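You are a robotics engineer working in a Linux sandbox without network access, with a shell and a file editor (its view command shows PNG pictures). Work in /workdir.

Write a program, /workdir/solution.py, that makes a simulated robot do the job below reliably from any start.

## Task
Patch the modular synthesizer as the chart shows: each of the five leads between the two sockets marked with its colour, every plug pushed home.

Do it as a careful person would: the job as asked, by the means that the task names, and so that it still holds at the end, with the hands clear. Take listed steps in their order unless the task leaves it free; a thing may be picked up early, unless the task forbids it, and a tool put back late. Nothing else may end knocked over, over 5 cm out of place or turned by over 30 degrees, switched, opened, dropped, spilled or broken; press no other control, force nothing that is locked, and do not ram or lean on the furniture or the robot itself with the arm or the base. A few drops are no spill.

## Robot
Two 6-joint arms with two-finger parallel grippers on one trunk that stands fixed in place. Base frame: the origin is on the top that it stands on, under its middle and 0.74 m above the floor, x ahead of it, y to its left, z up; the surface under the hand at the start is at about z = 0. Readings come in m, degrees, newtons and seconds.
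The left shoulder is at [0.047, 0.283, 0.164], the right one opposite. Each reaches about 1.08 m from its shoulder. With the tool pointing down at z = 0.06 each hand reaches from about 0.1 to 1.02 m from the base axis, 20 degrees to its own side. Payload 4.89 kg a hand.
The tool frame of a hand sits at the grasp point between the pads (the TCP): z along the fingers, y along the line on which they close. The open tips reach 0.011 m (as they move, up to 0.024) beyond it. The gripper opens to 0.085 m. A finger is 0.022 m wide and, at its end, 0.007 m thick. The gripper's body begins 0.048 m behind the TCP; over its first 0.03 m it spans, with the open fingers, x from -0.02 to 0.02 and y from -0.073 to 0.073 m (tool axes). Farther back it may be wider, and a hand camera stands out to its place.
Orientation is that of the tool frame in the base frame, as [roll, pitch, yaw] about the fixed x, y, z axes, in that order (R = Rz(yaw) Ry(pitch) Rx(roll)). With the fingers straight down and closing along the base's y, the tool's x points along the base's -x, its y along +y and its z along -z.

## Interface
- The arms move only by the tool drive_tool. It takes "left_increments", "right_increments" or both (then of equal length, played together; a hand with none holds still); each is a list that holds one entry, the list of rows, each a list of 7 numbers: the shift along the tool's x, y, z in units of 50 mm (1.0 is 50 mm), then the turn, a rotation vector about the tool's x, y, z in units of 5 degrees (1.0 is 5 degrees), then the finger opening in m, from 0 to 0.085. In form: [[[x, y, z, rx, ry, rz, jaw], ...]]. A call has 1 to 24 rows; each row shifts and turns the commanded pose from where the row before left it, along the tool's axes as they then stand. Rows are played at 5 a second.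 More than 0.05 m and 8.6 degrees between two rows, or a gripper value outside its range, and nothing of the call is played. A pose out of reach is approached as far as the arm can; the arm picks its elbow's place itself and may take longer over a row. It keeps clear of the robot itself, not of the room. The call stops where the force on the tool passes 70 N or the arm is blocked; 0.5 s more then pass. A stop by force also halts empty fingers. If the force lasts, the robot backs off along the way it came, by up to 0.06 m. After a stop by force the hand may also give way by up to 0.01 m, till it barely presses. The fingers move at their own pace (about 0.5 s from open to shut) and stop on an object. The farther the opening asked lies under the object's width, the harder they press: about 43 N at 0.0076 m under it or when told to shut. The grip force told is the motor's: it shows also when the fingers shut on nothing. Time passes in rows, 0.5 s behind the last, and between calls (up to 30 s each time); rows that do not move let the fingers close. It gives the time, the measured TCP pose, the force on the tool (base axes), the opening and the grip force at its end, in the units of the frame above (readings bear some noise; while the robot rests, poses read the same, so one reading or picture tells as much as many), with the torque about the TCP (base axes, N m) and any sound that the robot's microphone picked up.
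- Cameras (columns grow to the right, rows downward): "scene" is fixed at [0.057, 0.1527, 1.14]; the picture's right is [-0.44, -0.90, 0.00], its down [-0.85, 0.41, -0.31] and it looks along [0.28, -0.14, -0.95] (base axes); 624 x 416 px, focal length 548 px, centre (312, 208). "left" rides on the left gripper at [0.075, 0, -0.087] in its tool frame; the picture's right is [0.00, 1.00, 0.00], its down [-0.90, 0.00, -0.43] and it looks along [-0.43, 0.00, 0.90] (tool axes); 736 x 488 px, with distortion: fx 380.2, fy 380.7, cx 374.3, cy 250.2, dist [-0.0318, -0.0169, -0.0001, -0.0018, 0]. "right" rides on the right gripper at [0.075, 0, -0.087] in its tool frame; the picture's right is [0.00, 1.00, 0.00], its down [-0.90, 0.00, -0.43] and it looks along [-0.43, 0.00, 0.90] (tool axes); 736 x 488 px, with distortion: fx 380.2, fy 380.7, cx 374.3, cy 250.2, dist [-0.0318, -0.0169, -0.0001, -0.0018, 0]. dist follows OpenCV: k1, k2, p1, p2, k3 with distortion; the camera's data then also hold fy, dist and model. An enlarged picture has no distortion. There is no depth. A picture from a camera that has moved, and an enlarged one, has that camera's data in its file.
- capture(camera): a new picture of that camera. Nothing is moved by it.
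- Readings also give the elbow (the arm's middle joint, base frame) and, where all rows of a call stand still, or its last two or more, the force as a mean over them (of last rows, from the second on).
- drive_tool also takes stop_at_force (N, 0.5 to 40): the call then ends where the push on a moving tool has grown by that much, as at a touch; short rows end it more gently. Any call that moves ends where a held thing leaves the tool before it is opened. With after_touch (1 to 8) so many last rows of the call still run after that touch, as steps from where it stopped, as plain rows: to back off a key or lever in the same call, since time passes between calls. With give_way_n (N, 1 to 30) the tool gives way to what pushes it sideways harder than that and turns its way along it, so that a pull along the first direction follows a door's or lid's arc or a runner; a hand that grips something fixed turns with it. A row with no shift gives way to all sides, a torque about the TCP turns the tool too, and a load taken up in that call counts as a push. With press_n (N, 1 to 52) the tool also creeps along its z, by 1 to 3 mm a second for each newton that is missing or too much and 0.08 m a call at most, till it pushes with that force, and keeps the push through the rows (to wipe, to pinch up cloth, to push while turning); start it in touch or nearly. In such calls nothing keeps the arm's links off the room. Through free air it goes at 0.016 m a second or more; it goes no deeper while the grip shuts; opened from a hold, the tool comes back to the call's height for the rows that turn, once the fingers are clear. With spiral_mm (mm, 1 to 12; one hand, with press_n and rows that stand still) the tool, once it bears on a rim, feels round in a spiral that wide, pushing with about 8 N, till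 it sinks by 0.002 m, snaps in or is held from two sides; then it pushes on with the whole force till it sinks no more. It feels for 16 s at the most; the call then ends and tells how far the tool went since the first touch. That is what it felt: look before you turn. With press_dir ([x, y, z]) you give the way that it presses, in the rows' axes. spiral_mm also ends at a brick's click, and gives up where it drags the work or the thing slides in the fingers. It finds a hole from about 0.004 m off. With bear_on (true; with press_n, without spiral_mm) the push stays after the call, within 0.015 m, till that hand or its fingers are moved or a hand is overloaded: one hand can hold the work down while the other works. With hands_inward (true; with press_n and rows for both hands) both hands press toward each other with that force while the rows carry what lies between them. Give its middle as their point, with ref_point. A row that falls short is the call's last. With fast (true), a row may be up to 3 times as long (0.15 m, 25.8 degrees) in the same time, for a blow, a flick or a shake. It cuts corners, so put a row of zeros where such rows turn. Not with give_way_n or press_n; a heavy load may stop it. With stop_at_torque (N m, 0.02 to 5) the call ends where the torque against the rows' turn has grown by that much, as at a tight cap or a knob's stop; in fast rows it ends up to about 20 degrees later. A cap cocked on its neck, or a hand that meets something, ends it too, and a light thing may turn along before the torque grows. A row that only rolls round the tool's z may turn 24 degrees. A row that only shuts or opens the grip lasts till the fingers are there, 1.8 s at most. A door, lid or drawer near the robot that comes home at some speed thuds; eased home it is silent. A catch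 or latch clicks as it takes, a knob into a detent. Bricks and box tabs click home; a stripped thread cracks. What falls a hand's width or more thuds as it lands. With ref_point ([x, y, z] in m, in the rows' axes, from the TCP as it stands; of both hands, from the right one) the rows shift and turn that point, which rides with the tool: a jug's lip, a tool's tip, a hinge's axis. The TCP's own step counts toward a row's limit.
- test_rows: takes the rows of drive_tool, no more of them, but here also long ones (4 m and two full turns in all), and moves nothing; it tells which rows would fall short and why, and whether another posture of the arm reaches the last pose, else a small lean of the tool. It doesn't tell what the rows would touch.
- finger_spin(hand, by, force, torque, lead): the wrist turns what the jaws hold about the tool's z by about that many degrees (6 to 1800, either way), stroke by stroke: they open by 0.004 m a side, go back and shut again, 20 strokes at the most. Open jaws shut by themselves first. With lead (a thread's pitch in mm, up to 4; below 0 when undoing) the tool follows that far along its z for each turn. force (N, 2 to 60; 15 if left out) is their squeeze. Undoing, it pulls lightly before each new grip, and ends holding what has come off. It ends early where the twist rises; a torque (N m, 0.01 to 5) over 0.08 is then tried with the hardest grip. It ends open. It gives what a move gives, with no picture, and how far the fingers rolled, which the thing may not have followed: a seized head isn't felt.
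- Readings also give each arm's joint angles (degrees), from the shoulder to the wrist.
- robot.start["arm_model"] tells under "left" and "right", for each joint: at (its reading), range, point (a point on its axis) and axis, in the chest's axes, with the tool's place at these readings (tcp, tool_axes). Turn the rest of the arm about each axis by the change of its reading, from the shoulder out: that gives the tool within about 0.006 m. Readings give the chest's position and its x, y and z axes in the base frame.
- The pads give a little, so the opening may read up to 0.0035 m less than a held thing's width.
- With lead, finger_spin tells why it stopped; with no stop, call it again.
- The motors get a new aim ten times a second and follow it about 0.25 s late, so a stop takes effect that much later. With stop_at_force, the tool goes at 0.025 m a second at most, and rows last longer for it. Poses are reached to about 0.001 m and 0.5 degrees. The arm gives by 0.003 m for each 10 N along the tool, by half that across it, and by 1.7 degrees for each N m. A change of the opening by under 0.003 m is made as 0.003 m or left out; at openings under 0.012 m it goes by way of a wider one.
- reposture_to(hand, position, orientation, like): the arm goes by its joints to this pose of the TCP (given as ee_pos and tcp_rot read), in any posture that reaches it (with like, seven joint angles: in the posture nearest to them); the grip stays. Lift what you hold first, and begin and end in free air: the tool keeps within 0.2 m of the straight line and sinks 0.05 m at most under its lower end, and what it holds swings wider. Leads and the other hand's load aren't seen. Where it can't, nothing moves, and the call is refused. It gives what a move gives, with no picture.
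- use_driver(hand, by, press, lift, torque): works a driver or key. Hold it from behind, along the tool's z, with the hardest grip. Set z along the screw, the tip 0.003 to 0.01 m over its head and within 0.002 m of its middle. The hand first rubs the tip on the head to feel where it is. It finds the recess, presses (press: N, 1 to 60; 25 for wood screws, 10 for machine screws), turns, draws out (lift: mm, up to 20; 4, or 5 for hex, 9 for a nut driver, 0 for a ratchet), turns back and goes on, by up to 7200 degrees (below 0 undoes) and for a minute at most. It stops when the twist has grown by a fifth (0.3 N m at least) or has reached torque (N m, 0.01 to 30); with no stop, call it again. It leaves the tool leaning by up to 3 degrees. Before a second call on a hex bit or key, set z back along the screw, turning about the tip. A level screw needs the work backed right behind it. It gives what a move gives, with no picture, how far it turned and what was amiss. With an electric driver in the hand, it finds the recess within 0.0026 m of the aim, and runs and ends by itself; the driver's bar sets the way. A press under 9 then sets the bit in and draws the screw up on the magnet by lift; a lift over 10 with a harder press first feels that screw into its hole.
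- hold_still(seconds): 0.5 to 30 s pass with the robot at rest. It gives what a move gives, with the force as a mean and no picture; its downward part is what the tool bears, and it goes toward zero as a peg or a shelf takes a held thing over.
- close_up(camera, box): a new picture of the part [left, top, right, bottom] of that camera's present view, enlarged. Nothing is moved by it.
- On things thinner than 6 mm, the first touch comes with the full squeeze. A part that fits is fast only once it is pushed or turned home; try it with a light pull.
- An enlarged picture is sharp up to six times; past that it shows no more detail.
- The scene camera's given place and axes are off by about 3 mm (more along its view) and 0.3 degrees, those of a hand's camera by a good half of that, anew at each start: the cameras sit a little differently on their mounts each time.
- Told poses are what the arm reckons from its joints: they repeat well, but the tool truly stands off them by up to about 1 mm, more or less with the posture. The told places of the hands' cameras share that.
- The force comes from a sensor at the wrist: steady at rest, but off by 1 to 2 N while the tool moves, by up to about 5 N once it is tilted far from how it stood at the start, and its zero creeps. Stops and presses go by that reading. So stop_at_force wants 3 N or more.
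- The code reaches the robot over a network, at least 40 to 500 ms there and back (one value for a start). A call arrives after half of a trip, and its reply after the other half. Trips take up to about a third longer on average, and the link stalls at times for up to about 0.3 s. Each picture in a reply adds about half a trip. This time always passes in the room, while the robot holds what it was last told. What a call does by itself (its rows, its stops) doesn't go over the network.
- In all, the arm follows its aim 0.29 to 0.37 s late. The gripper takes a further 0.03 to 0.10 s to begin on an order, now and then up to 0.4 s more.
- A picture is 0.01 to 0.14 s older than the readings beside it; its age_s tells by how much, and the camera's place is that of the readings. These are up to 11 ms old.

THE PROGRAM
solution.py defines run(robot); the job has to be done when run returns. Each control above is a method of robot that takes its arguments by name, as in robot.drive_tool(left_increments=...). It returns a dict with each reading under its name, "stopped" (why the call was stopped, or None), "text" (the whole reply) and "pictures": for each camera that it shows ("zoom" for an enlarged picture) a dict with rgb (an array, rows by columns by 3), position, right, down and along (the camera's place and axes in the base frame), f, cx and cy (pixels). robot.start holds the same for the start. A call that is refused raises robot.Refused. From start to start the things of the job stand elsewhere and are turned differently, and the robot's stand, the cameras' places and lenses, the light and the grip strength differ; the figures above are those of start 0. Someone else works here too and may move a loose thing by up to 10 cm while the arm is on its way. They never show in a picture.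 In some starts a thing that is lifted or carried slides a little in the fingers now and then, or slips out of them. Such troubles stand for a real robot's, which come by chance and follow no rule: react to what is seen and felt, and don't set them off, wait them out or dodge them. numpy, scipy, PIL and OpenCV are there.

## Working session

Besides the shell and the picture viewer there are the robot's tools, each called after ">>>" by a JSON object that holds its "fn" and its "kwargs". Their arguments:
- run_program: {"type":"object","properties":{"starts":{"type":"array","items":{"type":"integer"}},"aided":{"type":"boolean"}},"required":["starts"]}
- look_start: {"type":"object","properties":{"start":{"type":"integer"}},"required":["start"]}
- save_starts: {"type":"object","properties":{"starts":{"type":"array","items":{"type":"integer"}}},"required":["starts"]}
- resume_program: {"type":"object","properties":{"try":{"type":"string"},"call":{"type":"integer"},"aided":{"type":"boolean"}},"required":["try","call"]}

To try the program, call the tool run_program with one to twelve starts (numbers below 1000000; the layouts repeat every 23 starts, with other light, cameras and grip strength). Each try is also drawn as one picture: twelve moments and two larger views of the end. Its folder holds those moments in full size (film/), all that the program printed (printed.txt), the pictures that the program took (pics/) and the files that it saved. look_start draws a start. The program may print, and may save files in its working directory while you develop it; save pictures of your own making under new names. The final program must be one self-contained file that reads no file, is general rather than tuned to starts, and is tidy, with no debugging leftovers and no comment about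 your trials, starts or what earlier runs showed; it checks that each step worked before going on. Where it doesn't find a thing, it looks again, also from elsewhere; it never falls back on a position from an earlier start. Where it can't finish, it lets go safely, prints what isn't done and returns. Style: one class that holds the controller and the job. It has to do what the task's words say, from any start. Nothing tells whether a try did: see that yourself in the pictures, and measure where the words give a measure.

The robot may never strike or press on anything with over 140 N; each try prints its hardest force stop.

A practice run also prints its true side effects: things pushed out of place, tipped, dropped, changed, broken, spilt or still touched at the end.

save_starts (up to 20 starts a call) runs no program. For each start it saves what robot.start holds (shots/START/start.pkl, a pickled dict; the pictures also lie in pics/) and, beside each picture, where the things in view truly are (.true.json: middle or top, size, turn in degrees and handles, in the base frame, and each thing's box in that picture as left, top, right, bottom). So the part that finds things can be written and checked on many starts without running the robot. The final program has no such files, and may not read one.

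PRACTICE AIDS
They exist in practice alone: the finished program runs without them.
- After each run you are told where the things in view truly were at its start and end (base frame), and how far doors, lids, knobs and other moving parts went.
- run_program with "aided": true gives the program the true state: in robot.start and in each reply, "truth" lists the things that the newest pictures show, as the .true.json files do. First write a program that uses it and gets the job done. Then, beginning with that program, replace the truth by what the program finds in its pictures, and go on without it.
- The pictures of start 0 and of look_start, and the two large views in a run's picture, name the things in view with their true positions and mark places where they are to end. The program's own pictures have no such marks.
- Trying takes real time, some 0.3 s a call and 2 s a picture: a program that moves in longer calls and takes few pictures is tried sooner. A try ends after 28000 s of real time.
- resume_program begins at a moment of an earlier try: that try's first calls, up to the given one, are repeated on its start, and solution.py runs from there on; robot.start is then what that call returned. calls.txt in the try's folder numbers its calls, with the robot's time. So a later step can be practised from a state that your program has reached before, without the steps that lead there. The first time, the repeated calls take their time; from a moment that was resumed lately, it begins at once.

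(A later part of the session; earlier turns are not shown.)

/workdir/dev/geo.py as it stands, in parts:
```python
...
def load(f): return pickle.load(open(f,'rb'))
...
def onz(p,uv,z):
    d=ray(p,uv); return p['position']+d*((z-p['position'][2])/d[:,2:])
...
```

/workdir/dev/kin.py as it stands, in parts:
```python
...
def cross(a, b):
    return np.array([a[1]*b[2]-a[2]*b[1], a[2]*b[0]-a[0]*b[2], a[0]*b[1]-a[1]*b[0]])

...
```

```bash
cd /workdir; ls; ls dev runs shots; cat dev/base.py dev/kin.py dev/x2.py
```

```text
dev
pics
runs
shots
solution.py
start0
dev:
base.py
col.py
e1.py
e2.py
e3.py
e4.py
e5.py
geo.py
kin.py
lib.py
mont.py
x2.py

runs:
002_start1
003_start0
004_start0
005_start0
006_start0
007_start1
007_start11
007_start3
007_start5
007_start8
007_start9

shots:
0
1
10
11
2
3
4
5
6
7
8
9
import numpy as np, cv2, pickle, time
from scipy.spatial.transform import Rotation as Rot

def unit(v):
    v=np.asarray(v,float); return v/np.linalg.norm(v)
def frame(z,xhint):
    z=unit(z); x=np.asarray(xhint,float); x=unit(x-z*(x@z)); return np.column_stack([x,np.cross(z,x),z])
UP=np.array([0,0,1.])
class X:
    def __init__(s,robot):
        s.r=robot; s.last=robot.start; s.jaw={h:robot.start[h+'_width'] for h in('left','right')}; s.n=0
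        s.jaw={h:min(.085,v) for h,v in s.jaw.items()}
    def pose(s,h):
        return np.array(s.last[h+'_ee_pos']),Rot.from_euler('xyz',s.last[h+'_tcp_rot'],degrees=True).as_matrix()
    def rows(s,h,way,jaw,step=.045,turn=8.):
        p,R=s.pose(h); out=[]
        for q,Q in way:
            q=np.asarray(q,float); Q=R if Q is None else Q
            rv=Rot.from_matrix(R.T@Q).as_rotvec()
            n=max(1,int(np.ceil(max(np.linalg.norm(q-p)/step,np.degrees(np.linalg.norm(rv))/turn))))
            d=(q-p)/n
            for i in range(n):
                out.append([*(R.T@d/.05),*(np.degrees(rv)/n/5),jaw]); R=R@Rot.from_rotvec(rv/n).as_matrix()
            p=q
        return [[float(v) for v in r] for r in out]
    def go(s,h,p,R=None,jaw=None,step=.045,turn=8.,**kw):
        if jaw is not None: s.jaw[h]=jaw
        rows=s.rows(h,[(p,R)],s.jaw[h],step,turn)
        for i in range(0,len(rows),24):
            t=time.time()
            s.last=s.r.drive_tool(**{h+'_increments':[rows[i:i+24]]},**kw)
            if s.last['stopped']: print('STOP',s.last['stopped']); break
        q,Q=s.pose(h)
        print(h,'t=%.1f'%s.last['time_s'],'err mm',np.round((q-p)*1000,1),'deg',0 if R is None else round(np.degrees(Rot.from_matrix(R.T@Q).magnitude()),2),'F',s.last[h+'_ft_force'],'w',s.last[h+'_width'],s.last[h+'_finger_force'],'j',s.last[h+'_joint angles'],list(s.last.get('pictures',{})))
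        return s.last
    def grip(s,h,jaw):
        s.jaw[h]=jaw
        s.last=s.r.drive_tool(**{h+'_increments':[[[0,0,0,0,0,0,jaw]]]})
        print('grip',h,s.last[h+'_width'],s.last[h+'_finger_force'],s.last[h+'_ft_force'],s.last[h+'_ee_pos'])
    def shot(s,cam,name,box=None):
        r=s.r.capture(camera=cam) if box is None else s.r.close_up(camera=cam,box=box)
        p=list(r['pictures'].values())[0]
        p=dict(p); p['state']={k:v for k,v in s.last.items() if k not in('pictures','arm_model')}
        pickle.dump(p,open(name+'.pkl','wb')); cv2.imwrite(name+'.png',p['rgb'][...,::-1])
        return r
def look(eye,tgt,up=UP):
    a=unit(np.array(tgt)-np.array(eye)); u=unit(up-a*(up@a)); c,s=.9027,.4303
    R=frame(a*c+u*s,u*c-a*s)
    return np.array(eye)-R@[.075,0,-.087],R
def az(a): return np.array([np.cos(np.radians(a)),np.sin(np.radians(a)),0])
def spin(axis, angle):
    x, y, z = axis
    K = np.array([[0, -z, y], [z, 0, -x], [-y, x, 0]])
    return np.eye(3) + np.sin(angle) * K + (1 - np.cos(angle)) * (K @ K)

def cross(a, b):
    return np.array([a[1]*b[2]-a[2]*b[1], a[2]*b[0]-a[0]*b[2], a[0]*b[1]-a[1]*b[0]])

def turn(axis, a, b):
    return np.arctan2(axis @ cross(a, b), a @ b - (a @ axis) * (b @ axis))

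class Arm:
    def __init__(s, model, chest):
        k = [0, 1, 3, 4, 5, 6]
        s.at = np.radians(model['at'])[k]
        s.lim = np.radians(model['range'])[k]
        s.pt = np.array(model['point'])[k] + chest
        s.ax = np.array([unit(model['axis'][i]) for i in k])
        s.P0 = np.array(model['tcp']) + chest
        s.R0 = Rot.from_matrix(np.array(model['tool_axes']).T).as_matrix()
        s.n = s.ax[1]
        s.f = cross(s.n, UP)
        s.hand = (s.P0 - s.pt[4]) @ s.R0[:, 2]
        s.W0 = s.P0 - s.hand * s.R0[:, 2]
        s.side = (s.W0 - s.pt[0]) @ s.n
        s.knuckle = (s.W0 - s.pt[3]) @ s.ax[4]
        flat = lambda v: v - s.n * (v @ s.n)
        s.upper = flat(s.pt[2] - s.pt[1]); s.fore = flat(s.pt[3] - s.pt[2])
    def chain(s, q):
        R = np.eye(3); t = np.zeros(3); out = []
        for i in range(6):
            M = spin(s.ax[i], q[i] - s.at[i])
            t = t + R @ (s.pt[i] - M @ s.pt[i]); R = R @ M
            out.append((R, t))
        return out
    def fk(s, q):
        R, t = s.chain(q)[-1]
        return R @ s.P0 + t, R @ s.R0
    def ik(s, P, R):
        v = P - s.hand * R[:, 2] - s.pt[0]
        ahead = v[0]**2 + v[1]**2 - s.side**2
        if ahead < 1e-4: return None
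        t1 = turn(s.ax[0], np.sqrt(ahead) * s.f + s.side * s.n, v)
        G = spin(s.ax[0], -t1); R = G @ R
        a = unit(cross(s.n, R[:, 2])) * np.sign(cross(s.n, s.R0[:, 2]) @ s.ax[4])
        K = s.pt[0] + G @ v - a * s.knuckle - s.pt[1]; K -= s.n * (K @ s.n)
        l1, l2 = np.linalg.norm(s.upper), np.linalg.norm(s.fore)
        c = (K @ K - l1*l1 - l2*l2) / (2*l1*l2)
        if abs(c) >= 1: return None
        t3 = np.arccos(c) - turn(s.n, s.upper, s.fore)
        t2 = turn(s.n, s.upper + spin(s.n, t3) @ s.fore, K)
        t = turn(s.n, s.ax[4], a)
        t4 = (t - t2 - t3) * np.sign(s.ax[3] @ s.n)
        R = spin(s.n, -t) @ R
        t5 = turn(s.ax[4], s.R0[:, 2], R[:, 2])
        t6 = turn(s.ax[5], s.R0[:, 0], spin(s.ax[4], -t5) @ R[:, 0])
        mid = s.lim.mean(1)
        return (s.at + [t1, t2, t3, t4, t5, t6] - mid + np.pi) % (2*np.pi) - np.pi + mid
class Y(X):
    def __init__(s,robot):
        super().__init__(robot)
        s.arm={h:Arm(robot.start['arm_model'][h],np.array(robot.start['chest position'])) for h in('left','right')}
    def q(s,h): return np.radians(np.delete(s.last[h+'_joint angles'],2))
    def mv(s,h,P,R=None,jaw=None,step=.035,turn=8.,**kw):
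        if jaw is not None: s.jaw[h]=jaw
        p,Q=s.pose(h); R=Q if R is None else R; P=np.asarray(P,float)
        a=s.arm[h]; q0=s.q(h); q1=a.ik(P,R)
        Rs=[a.fk(q0+(q1-q0)*t)[1] for t in np.linspace(0,1,9)]
        ang=sum(np.degrees(Rot.from_matrix(A.T@B).magnitude()) for A,B in zip(Rs,Rs[1:]))
        n=max(1,int(np.ceil(max(np.linalg.norm(P-p)/step,ang/turn*1.1))))
        way=[(p+(P-p)*t,a.fk(q0+(q1-q0)*t)[1] if t<1 else R) for t in np.linspace(0,1,n+1)[1:]]
        rows=s.rows(h,way,s.jaw[h],.049,8.5)
        for i in range(0,len(rows),24):
            s.last=s.r.drive_tool(**{h+'_increments':[rows[i:i+24]]},**kw)
            if s.last['stopped']: print('STOP',s.last['stopped']); break
        q,Q=s.pose(h)
        print(h,'t=%.1f'%s.last['time_s'],'err',np.round((q-P)*1000,1),round(np.degrees(Rot.from_matrix(R.T@Q).magnitude()),2),'F',s.last[h+'_ft_force'],'w',s.last[h+'_width'],'j',s.last[h+'_joint angles'])
    def rel(s,h,d,n=1,**kw):
        p,Q=s.pose(h)
        s.last=s.r.drive_tool(**{h+'_increments':[[[*map(float,Q.T@np.array(d)/.05/n),0,0,0,s.jaw[h]]]*n]},**kw)
        extra=[l for l in s.last['text'].split('\n') if not l.startswith(('left','right','chest','time'))]
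        print('  rel',np.round(np.array(d)*1000,1),'t=%.1f'%s.last['time_s'],s.last[h+'_ee_pos'],'F',s.last[h+'_ft_force'],'M',s.last[h+'_moment'],extra)
    def F(s,h): return np.array(s.last[h+'_ft_force'])
BETA=np.radians(15)
AXB=np.array([np.sin(BETA),0,np.cos(BETA)]); TIPB=np.array([0.003,0,.0235])+AXB*.042
def hold_R(axis,ax_tool,side):
    # tool rotation that lays ax_tool (in tool xz) along axis, tool y along side
    y=unit(side-axis*(side@axis))
    W=np.column_stack([axis,y,np.cross(axis,y)]); T=np.column_stack([ax_tool,[0,1,0],np.cross(ax_tool,[0,1,0])])
    return W@T.T
def pick(x,A,tip,p):
    R=frame(-UP,p); T=tip-p*.012; T[2]=.0238+.002
    x.mv(A,T+UP*.12,R,jaw=.03); x.mv(A,T+UP*.02,R); x.shot(A,'pre%d'%x.n); x.mv(A,T,R,step=.01); x.grip(A,0)
    P,Q=x.pose(A); x.shot(A,'held%d'%x.n)
    x.mv(A,T+UP*.1,R)
    return Q.T@(tip-P),Q.T@p
def hand(x,A,B,tipA,axA,H,u):
    axis=u*np.cos(.55)-UP*np.sin(.55); side=np.cross(u,UP)
    RA=hold_R(axis,axA,side); RB=hold_R(axis,AXB,side)
    x.mv(A,H-RA@tipA,RA)
    PB=H-RB@TIPB
    x.mv(B,PB-RB[:,2]*.06,RB,jaw=.04); x.shot(B,'ho_far%d'%x.n); x.shot('scene','ho_scene%d'%x.n)
    x.mv(B,PB,RB,step=.015); x.shot(B,'ho_near%d'%x.n)
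    x.grip(B,0); print(x.F(A)); x.grip(A,.03)
    P,Q=x.pose(A); x.mv(A,P-Q[:,2]*.08,Q); x.shot(B,'ho_done%d'%x.n)
    return RA
def insert(x,B,S,cam):
    R=hold_R(-UP,AXB,np.cross(cam,UP))
    x.mv(B,S+UP*.08-R@TIPB,R); x.mv(B,S+UP*.015-R@TIPB,R,step=.015)
    x.shot(B,'hover%d'%x.n);x.shot(B,'hoverz%d'%x.n,[284,170,464,290])
    F0=x.F(B); x.rel(B,[0,0,-.012],3)
    for i in range(22):
        f=x.F(B)-F0
        lat=f[:2]*.00015*(np.linalg.norm(f[:2])>1.5)
        x.rel(B,[*lat,-.002])
        print('     depth',round((S[2]-(x.pose(B)[0]+R@TIPB)[2])*1000,1))
        if f[2]>35: break
    x.shot(B,'in%d'%x.n);x.shot(B,'inz%d'%x.n,[284,170,464,290])
    f=x.F(B)-F0; x.rel(B,[0,0,f[2]*.00028])
    x.grip(B,.028); x.rel(B,[0,0,.06],4);x.shot(B,'outz%d'%x.n,[284,120,464,240]); x.rel(B,[0,0,.1],4); x.shot(B,'out%d'%x.n)
```

```bash
cd /workdir; cat dev/geo.py dev/col.py dev/mont.py dev/e5.py; ls runs/007_start1 runs/006_start0; cat shots/1/pics/*scene*.true.json | head -c 3000
```

```text
import numpy as np,cv2,pickle
def load(f): return pickle.load(open(f,'rb'))
def ray(p,uv):
    uv=np.asarray(uv,float).reshape(-1,1,2)
    K=np.array([[p['f'],0,p['cx']],[0,p.get('fy',p['f']),p['cy']],[0,0,1]])
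    n=cv2.undistortPoints(uv,K,np.array(p.get('dist',[0,0,0,0,0]),float)).reshape(-1,2)
    d=n[:,:1]*p['right']+n[:,1:]*p['down']+p['along']
    return d/np.linalg.norm(d,axis=1,keepdims=True)
def onz(p,uv,z):
    d=ray(p,uv); return p['position']+d*((z-p['position'][2])/d[:,2:])
def tri(obs):
    A=np.zeros((3,3));b=np.zeros(3)
    for p,uv in obs:
        d=ray(p,uv)[0];M=np.eye(3)-np.outer(d,d);A+=M;b+=M@p['position']
    return np.linalg.solve(A,b)
from lib import *
from geo import *
import json,colorsys,glob
def proj(p,X):
    d=np.atleast_2d(X)-p['position']; c=np.stack([d@p['right'],d@p['down'],d@p['along']],1)
    K=np.array([[p['f'],0,p['cx']],[0,p.get('fy',p['f']),p['cy']],[0,0,1]])
    return cv2.projectPoints(c,np.zeros(3),np.zeros(3),K,np.array(p.get('dist',[0]*5),float))[0].reshape(-1,2)
def wb(rgb):
    f=cv2.blur(rgb.astype(np.float32),(5,5))[::4,::4].reshape(-1,3); v=f.max(1); s=1-f.min(1)/(v+1)
    m=(s<.35)&(v>np.percentile(v,40))&(v<250); g=np.median(f[m]/f[m].mean(1,keepdims=True),0); return g
for s in [1,3,5,8,9,11]:
    th=json.load(open(f'../shots/{s}/pics/000_scene.true.json'))['things']
    for n in ['left_s1','right_s1']:
        p=load(f'../runs/007_start{s}/{n}.pkl'); g=wb(p['rgb']); out=[]
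        seen=set()
        for t in th:
            if 'plug' in t['name'] and t['name'] not in seen:
                u,v=proj(p,np.array(t['centre']))[0]
                if 5<u<730 and 5<v<300:
                    c=p['rgb'][int(v)-1:int(v)+2,int(u)-1:int(u)+2].reshape(-1,3).mean(0)/g
                    h,sa,va=colorsys.rgb_to_hsv(*c); out.append('%s %d %.2f %d'%(t['name'][:3],h*360,sa,va)); seen.add(t['name'])
        print(s,n,g.round(2),out)
for s,uv in[(3,(1128-960,200)),(5,(1130-960,480-318)),(9,(1128-960,800-636))]:
    p=load(f'../runs/007_start{s}/left_s1.pkl');g=wb(p['rgb']);u,v=[int(k*736/480) for k in uv]
    for du in(-4,0,4,8):
        c=p['rgb'][v-3:v+4,u+du-1:u+du+2].reshape(-1,3).mean(0)/g; h,sa,va=colorsys.rgb_to_hsv(*c); print('wood',int(h*360),round(sa,2),int(va),end='; ')
    print()
for f,uv in [('hoverz0',(368,440)),('hover0',(376,290)),('hover0',(378,340)),('ho_near0',(375,300)),('ho_near0',(375,345)),('ho_near0',(375,400)),('inz0',(375,450))]:
    p=load(f'../runs/006_start0/{f}.pkl');print(f,p['rgb'][uv[1],uv[0]],wb(p['rgb']).round(2))
import sys,cv2,numpy as np
from PIL import Image,ImageDraw
def mont(files,out,cols=2,w=736):
    ims=[Image.open(f).convert('RGB') for f in files]
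    ims=[i.resize((w,int(i.height*w/i.width)),Image.LANCZOS) for i in ims]
    h=max(i.height for i in ims); rows=(len(ims)+cols-1)//cols
    W=Image.new('RGB',(w*cols,h*rows))
    for n,(i,f) in enumerate(zip(ims,files)):
        ImageDraw.Draw(i).text((4,4),f.split('/')[-1],fill=(255,0,255))
        W.paste(i,((n%cols)*w,(n//cols)*h))
    W.save(out)
if __name__=='__main__':
    mont(sys.argv[3:],'/workdir/pics/m.png',int(sys.argv[1]),int(sys.argv[2]))
def run(robot):
    x=Y(robot); t0=time.time()
    D=frame(-UP,[-1,0,0])
    for h,g in(('left',1),('right',-1)):
        P,Q=x.pose(h); x.mv(h,[.45,.42*g,.36],D)
    for h,g in(('left',1),('right',-1)):
        x.mv(h,[.33,0,.33],D); x.shot(h,h+'_v1')
        x.mv(h,[.45,0,.33],frame([.57,0,-.82],[-1,0,0])); x.shot(h,h+'_chart')
        x.mv(h,[.32,-.03*g,.2],frame(-UP,[0,g,0])); x.shot(h,h+'_v2')
        x.mv(h,[.32,.03*g,.2],frame(-UP,[0,-g,0])); x.shot(h,h+'_v3')
        x.mv(h,*look([.38,0,.3],[.38,0.0001,0],az(180))); x.shot(h,h+'_v4')
        x.mv(h,*look([.33,.3*g,.42],[.33,.3001*g,0],az(180))); x.shot(h,h+'_s1')
        x.mv(h,*look([.57,.33*g,.42],[.57,.3301*g,0],az(180))); x.shot(h,h+'_s2')
        x.mv(h,[.45,.42*g,.36],D)
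    print('real',time.time()-t0)
runs/006_start0:
calls.txt
end.pkl
end.png
end2.pkl
end2.png
film
film.png
held0.pkl
held0.png
ho_done0.pkl
ho_done0.png
ho_far0.pkl
ho_far0.png
ho_near0.pkl
ho_near0.png
ho_scene0.pkl
ho_scene0.png
hover0.pkl
hover0.png
hoverz0.pkl
hoverz0.png
in0.pkl
in0.png
inz0.pkl
inz0.png
lift.pkl
lift.png
out0.pkl
out0.png
outz0.pkl
outz0.png
pics
pre0.pkl
pre0.png
printed.txt
solution.py

runs/007_start1:
calls.txt
film
film.png
left_chart.pkl
left_chart.png
left_s1.pkl
left_s1.png
left_s2.pkl
left_s2.png
left_v1.pkl
left_v1.png
left_v2.pkl
left_v2.png
left_v3.pkl
left_v3.png
left_v4.pkl
left_v4.png
pics
printed.txt
right_chart.pkl
right_chart.png
right_s1.pkl
right_s1.png
right_s2.pkl
right_s2.png
right_v1.pkl
right_v1.png
right_v2.pkl
right_v2.png
right_v3.pkl
right_v3.png
right_v4.pkl
right_v4.png
solution.py
{"time_s": 0.0, "things": [{"name": "yellow patch lead", "centre": [0.446, 0.399, 0.006], "corners": [[0.421, 0.303, 0.008], [0.502, 0.443, 0.002], [0.461, 0.473, 0.008], [0.379, 0.333, 0.007]], "top_z": 0.008, "box": [174, 252, 228, 291]}, {"name": "yellow patch plug", "centre": [0.364, 0.302, 0.007], "size": [0.014, 0.014, 0.072], "yaw": -25.0, "tilt": 90, "foot_top_z": [-0.001, 0.015], "box": [228, 254, 249, 268]}, {"name": "yellow patch plug", "centre": [0.403, 0.274, 0.007], "size": [0.014, 0.014, 0.072], "yaw": -46.0, "tilt": 89, "foot_top_z": [-0.001, 0.015], "box": [222, 241, 244, 253]}, {"name": "blue patch lead", "centre": [0.241, -0.35, 0.003], "corners": [[0.237, -0.428, 0.002], [0.277, -0.418, 0.002], [0.241, -0.253, 0.007], [0.195, -0.265, 0.007]], "top_z": 0.007, "box": [361, 101, 388, 144]}, {"name": "blue patch plug", "centre": [0.187, -0.232, 0.007], "size": [0.014, 0.014, 0.072], "yaw": 4.0, "tilt": 90, "foot_top_z": [0.0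, 0.014], "box": [369, 144, 376, 164]}, {"name": "blue patch plug", "centre": [0.233, -0.22, 0.007], "size": [0.014, 0.014, 0.072], "yaw": -148.0, "tilt": 90, "foot_top_z": [0.0, 0.014], "box": [356, 141, 363, 160]}, {"name": "green patch lead", "centre": [0.479, 0.393, 0.005], "corners": [[0.497, 0.298, 0.007], [0.546, 0.322, 0.007], [0.47, 0.466, 0.005], [0.427, 0.448, 0.002]], "top_z": 0.007, "box": [177, 236, 205, 293]}, {"name": "green patch plug", "centre": [0.512, 0.267, 0.007], "size": [0.014, 0.014, 0.072], "yaw": -157.0, "tilt": 90, "foot_top_z": [-0.001, 0.015], "box": [203, 216, 210, 239]}, {"name": "green patch plug", "centre": [0.563, 0.292, 0.007], "size": [0.014, 0.014, 0.072], "yaw": -152.0, "tilt": 90, "foot_top_z": [-0.001, 0.015], "box": [186, 214, 192, 237]}, {"name": "purple patch lead", "centre": [0.449, -0.444, 0.003], "corners": [[0.47, -0.515, 0.002], [0.507, -0.499, 0.002], [0.418, -0.352, 0.007], [0.378, -0.378, 0.007]], "top_z": 0.007, "box": [327, 56, 346, 96]}, {"name": "purple patch plug", "centre": [0.359, -0.35, 0.007], "size": [0.014, 0.014, 0.072], "yaw": 11.0, "tilt": 90, "foot_top_z": [0.0, 0.014], "box": [344, 95, 348, 114]}, {"name": "purple patch plug", "centre": [0.399, -0.324, 0.007], "size": [0.014, 0.014, 0.072], "yaw": 16.0, "tilt": 90, "foot_top_z": [0.0, 0.014], "box": [330, 96, 335, 114]}, {"name": "patch chart", "centre": [0.624, -0.019, 0.133], "size": [0.42, 0.193, 0.265], "yaw": -92.0, "tilt": 0, "foot_top_z": [0.0, 0.265], "box": [142, 37, 289, 205]}]}
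```

```bash
cd /workdir; python3 dev/mont.py 3 620 runs/007_start{1,3,5}/left_{v1,chart,s1}.png
```

```text
(no output)
```

View /workdir/pics/m.png

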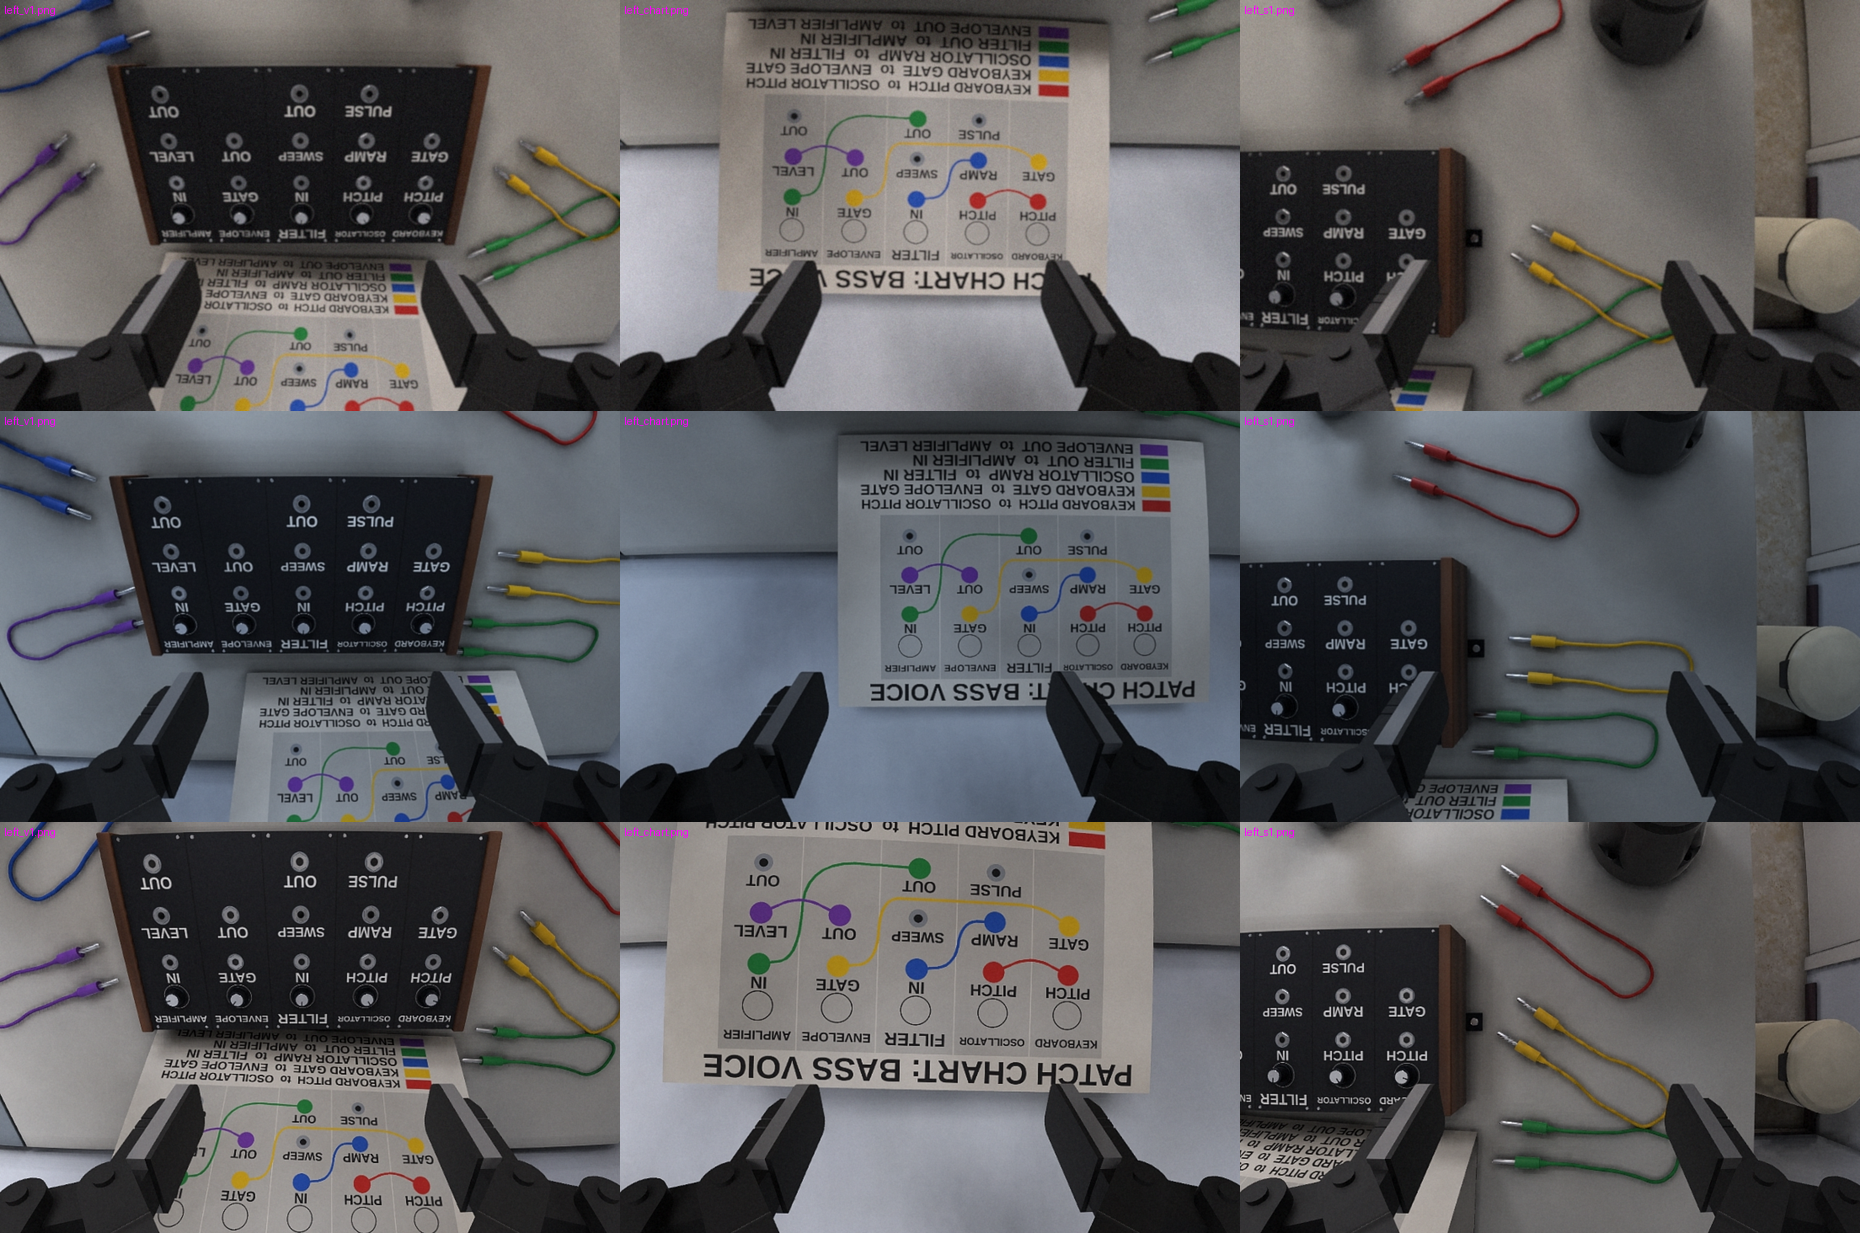

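```bash
cd /workdir; python3 dev/mont.py 3 620 runs/006_start0/{pre0,held0,ho_far0,ho_near0,ho_done0,hover0,in0,out0,end2}.png
```

```text
(no output)
```

View /workdir/pics/m.png

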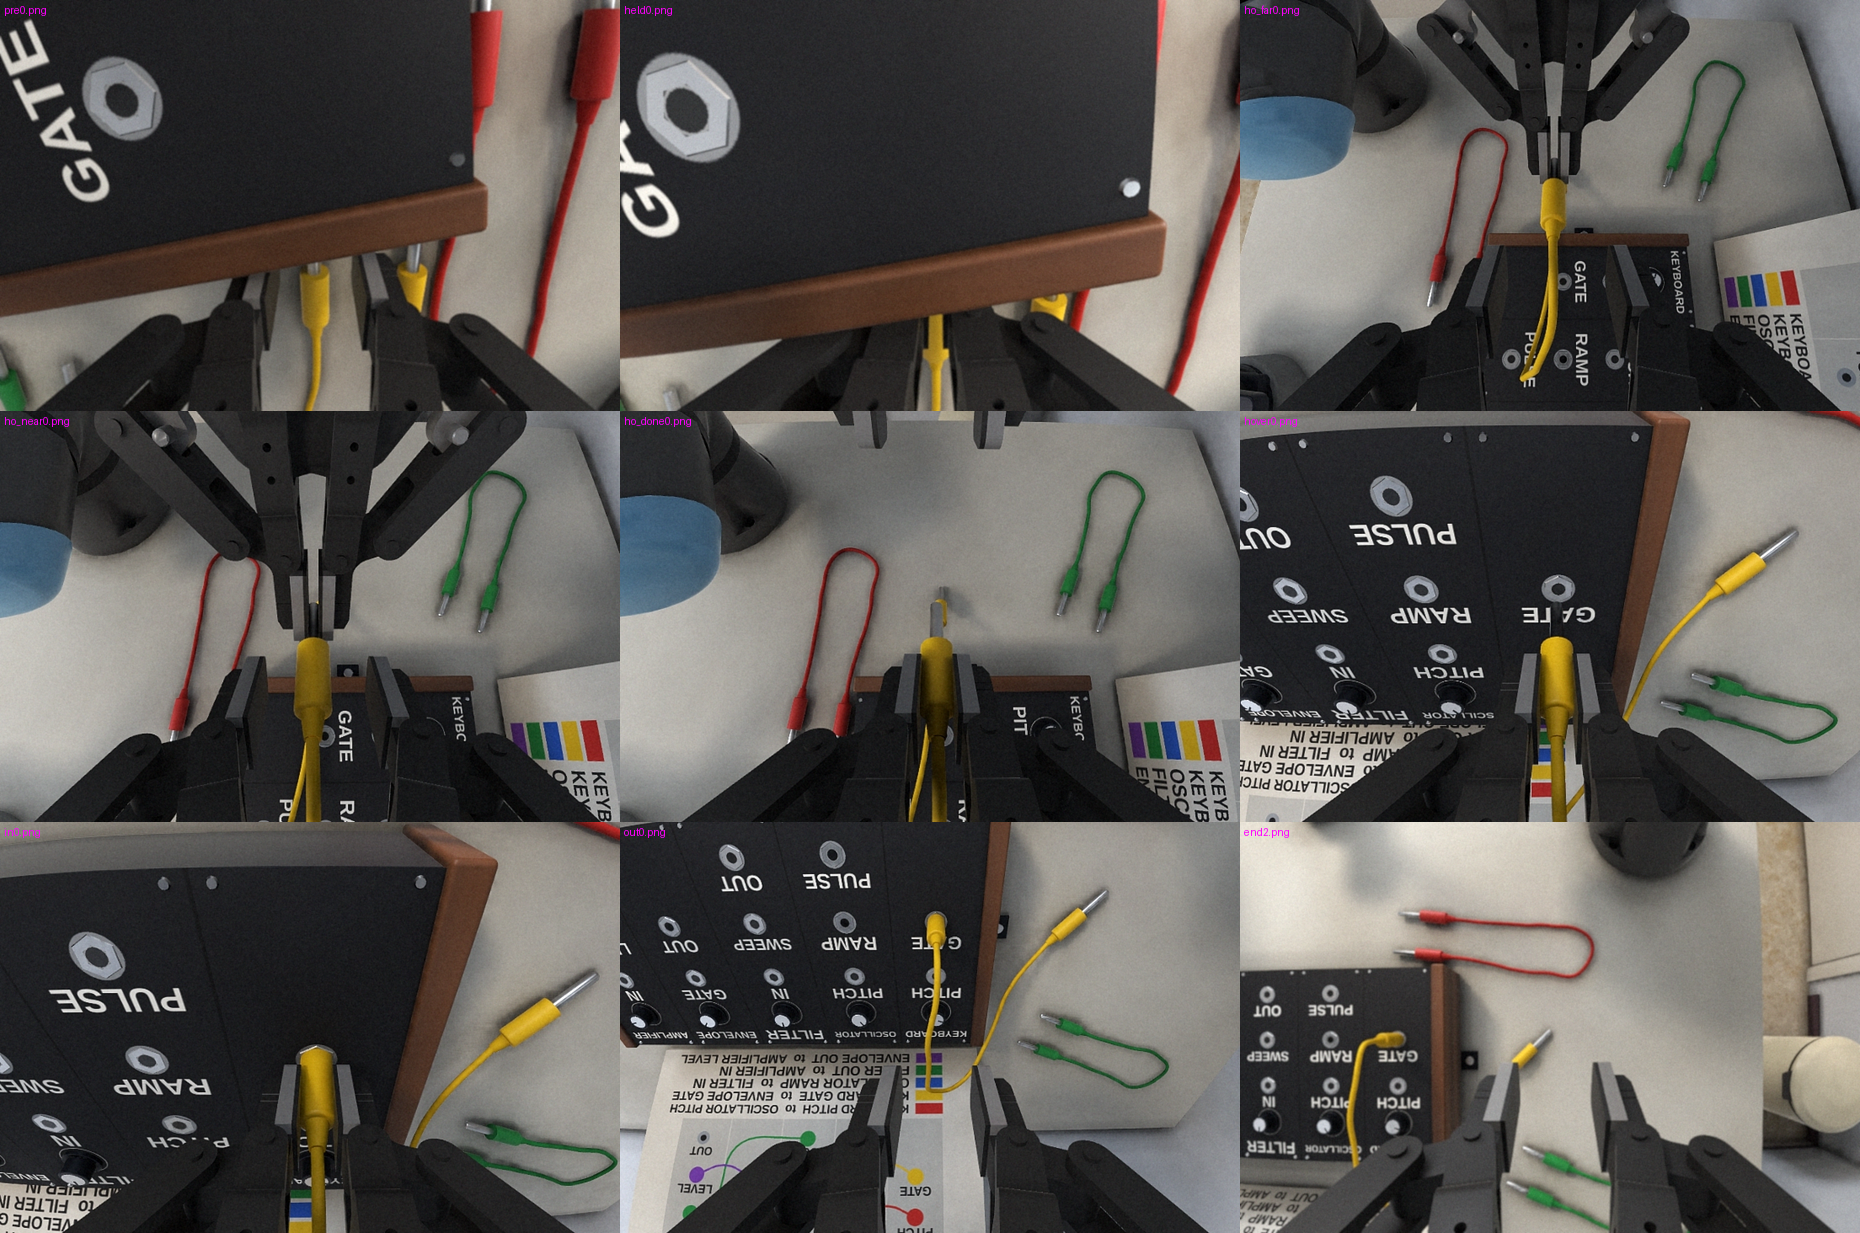

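```bash
cd /workdir
ls runs/003_start0; cd dev; python3 - <<'E'
from geo import *
import json
p=load('../runs/006_start0/in0.pkl')
print({k:v for k,v in p.items() if k not in('rgb','state')})
print(p['state']['text'])
# rectify free yellow plug at z=.007
tip=onz(p,[596*736/620,(975-822)*736/620],.007)[0]; tail=onz(p,[487*736/620,(1050-822)*736/620],.007)[0]
print(tip,tail,np.linalg.norm(tip-tail))
a=(tail-tip)/np.linalg.norm(tail-tip); 
los=(tip+tail)/2-p['position']; n=np.cross(a,los); n/=np.linalg.norm(n)
S,T=np.meshgrid(np.arange(-10,100,.1)/1000,np.arange(-15,15,.1)/1000)
X=tip+S[...,None]*a+T[...,None]*n
d=X.reshape(-1,3)-p['position']; c=np.stack([d@p['right'],d@p['down'],d@p['along']],1)
K=np.array([[p['f'],0,p['cx']],[0,p.get('fy',p['f']),p['cy']],[0,0,1]])
uv=cv2.projectPoints(c,np.zeros(3),np.zeros(3),K,np.array(p['dist'],float))[0].reshape(*S.shape,2).astype(np.float32)
im=cv2.remap(p['rgb'],uv[...,0],uv[...,1],cv2.INTER_CUBIC)[...,::-1].copy()
for s in range(0,100,10): cv2.line(im,(100+s*10,0),(100+s*10,30),(0,0,255))
for t in (-7,-4,0,4,7): cv2.line(im,(0,150+t*10),(60,150+t*10),(0,0,255));cv2.line(im,(1040,150+t*10),(1100,150+t*10),(0,0,255))
cv2.imwrite('../pics/a.png',im)
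E
```

```text
calls.txt
closed.pkl
closed.png
film
film.png
panel_a.pkl
panel_a.png
panel_az.pkl
panel_az.png
panel_b.pkl
panel_b.png
panel_c.pkl
panel_c.png
panel_cz.pkl
panel_cz.png
pics
plug_a.pkl
plug_a.png
plug_az.pkl
plug_az.png
printed.txt
scene.pkl
scene.png
side.pkl
side.png
solution.py
{'position': array([0.2374, 0.1324, 0.1584]), 'right': array([0.0029, 1.    , 0.0055]), 'down': array([ 0.754 , -0.0058,  0.6569]), 'along': array([ 0.6569,  0.0022, -0.754 ]), 'f': 380.2, 'cx': 374.3, 'cy': 250.2, 'fy': 380.7, 'dist': array([-0.0318, -0.0169, -0.0001, -0.0018,  0.    ]), 'model': 'radial', 'age_s': 0.101}
time_s: 61.7
left_ee_pos: [0.3501, 0.4199, 0.3014]
left_tcp_rot: [-179.9, -0.2, 90.1]
left_ft_force: [0.2, 0.2, 0.1]
left_moment: [-0.04, 0.03, -0.01]
left_width: 0.03
left_finger_force: 0.1
left_joint angles: [-27.3, -33.3, 0.0, 119.8, 86.5, 90.3, -117.2]
left_elbow: [-0.1438, 0.3071, 0.5189]
right_ee_pos: [0.3335, 0.1328, 0.0942]
right_tcp_rot: [179.6, 15.6, 179.7]
right_ft_force: [-1.5, -3.3, 23.5]
right_moment: [-0.1, -0.01, 0.02]
right_width: 0.014
right_finger_force: 42.7
right_joint angles: [56.1, 23.3, 0.0, 105.1, 137.4, 102.7, 55.3]
right_elbow: [0.148, -0.2767, 0.555]
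right joints allow a turn about the tool's z of: [120.0, -230.0]
chest position: [-0.0001, -0.0, 0.1641]
chest axes: [[1.0, 0.0, 0.0003], [0.0, 1.0, 0.0001], [-0.0003, -0.0001, 1.0]]
[0.32718221 0.29235114 0.007     ] [0.3854818 0.2478823 0.007    ] 0.07332339160064313
```

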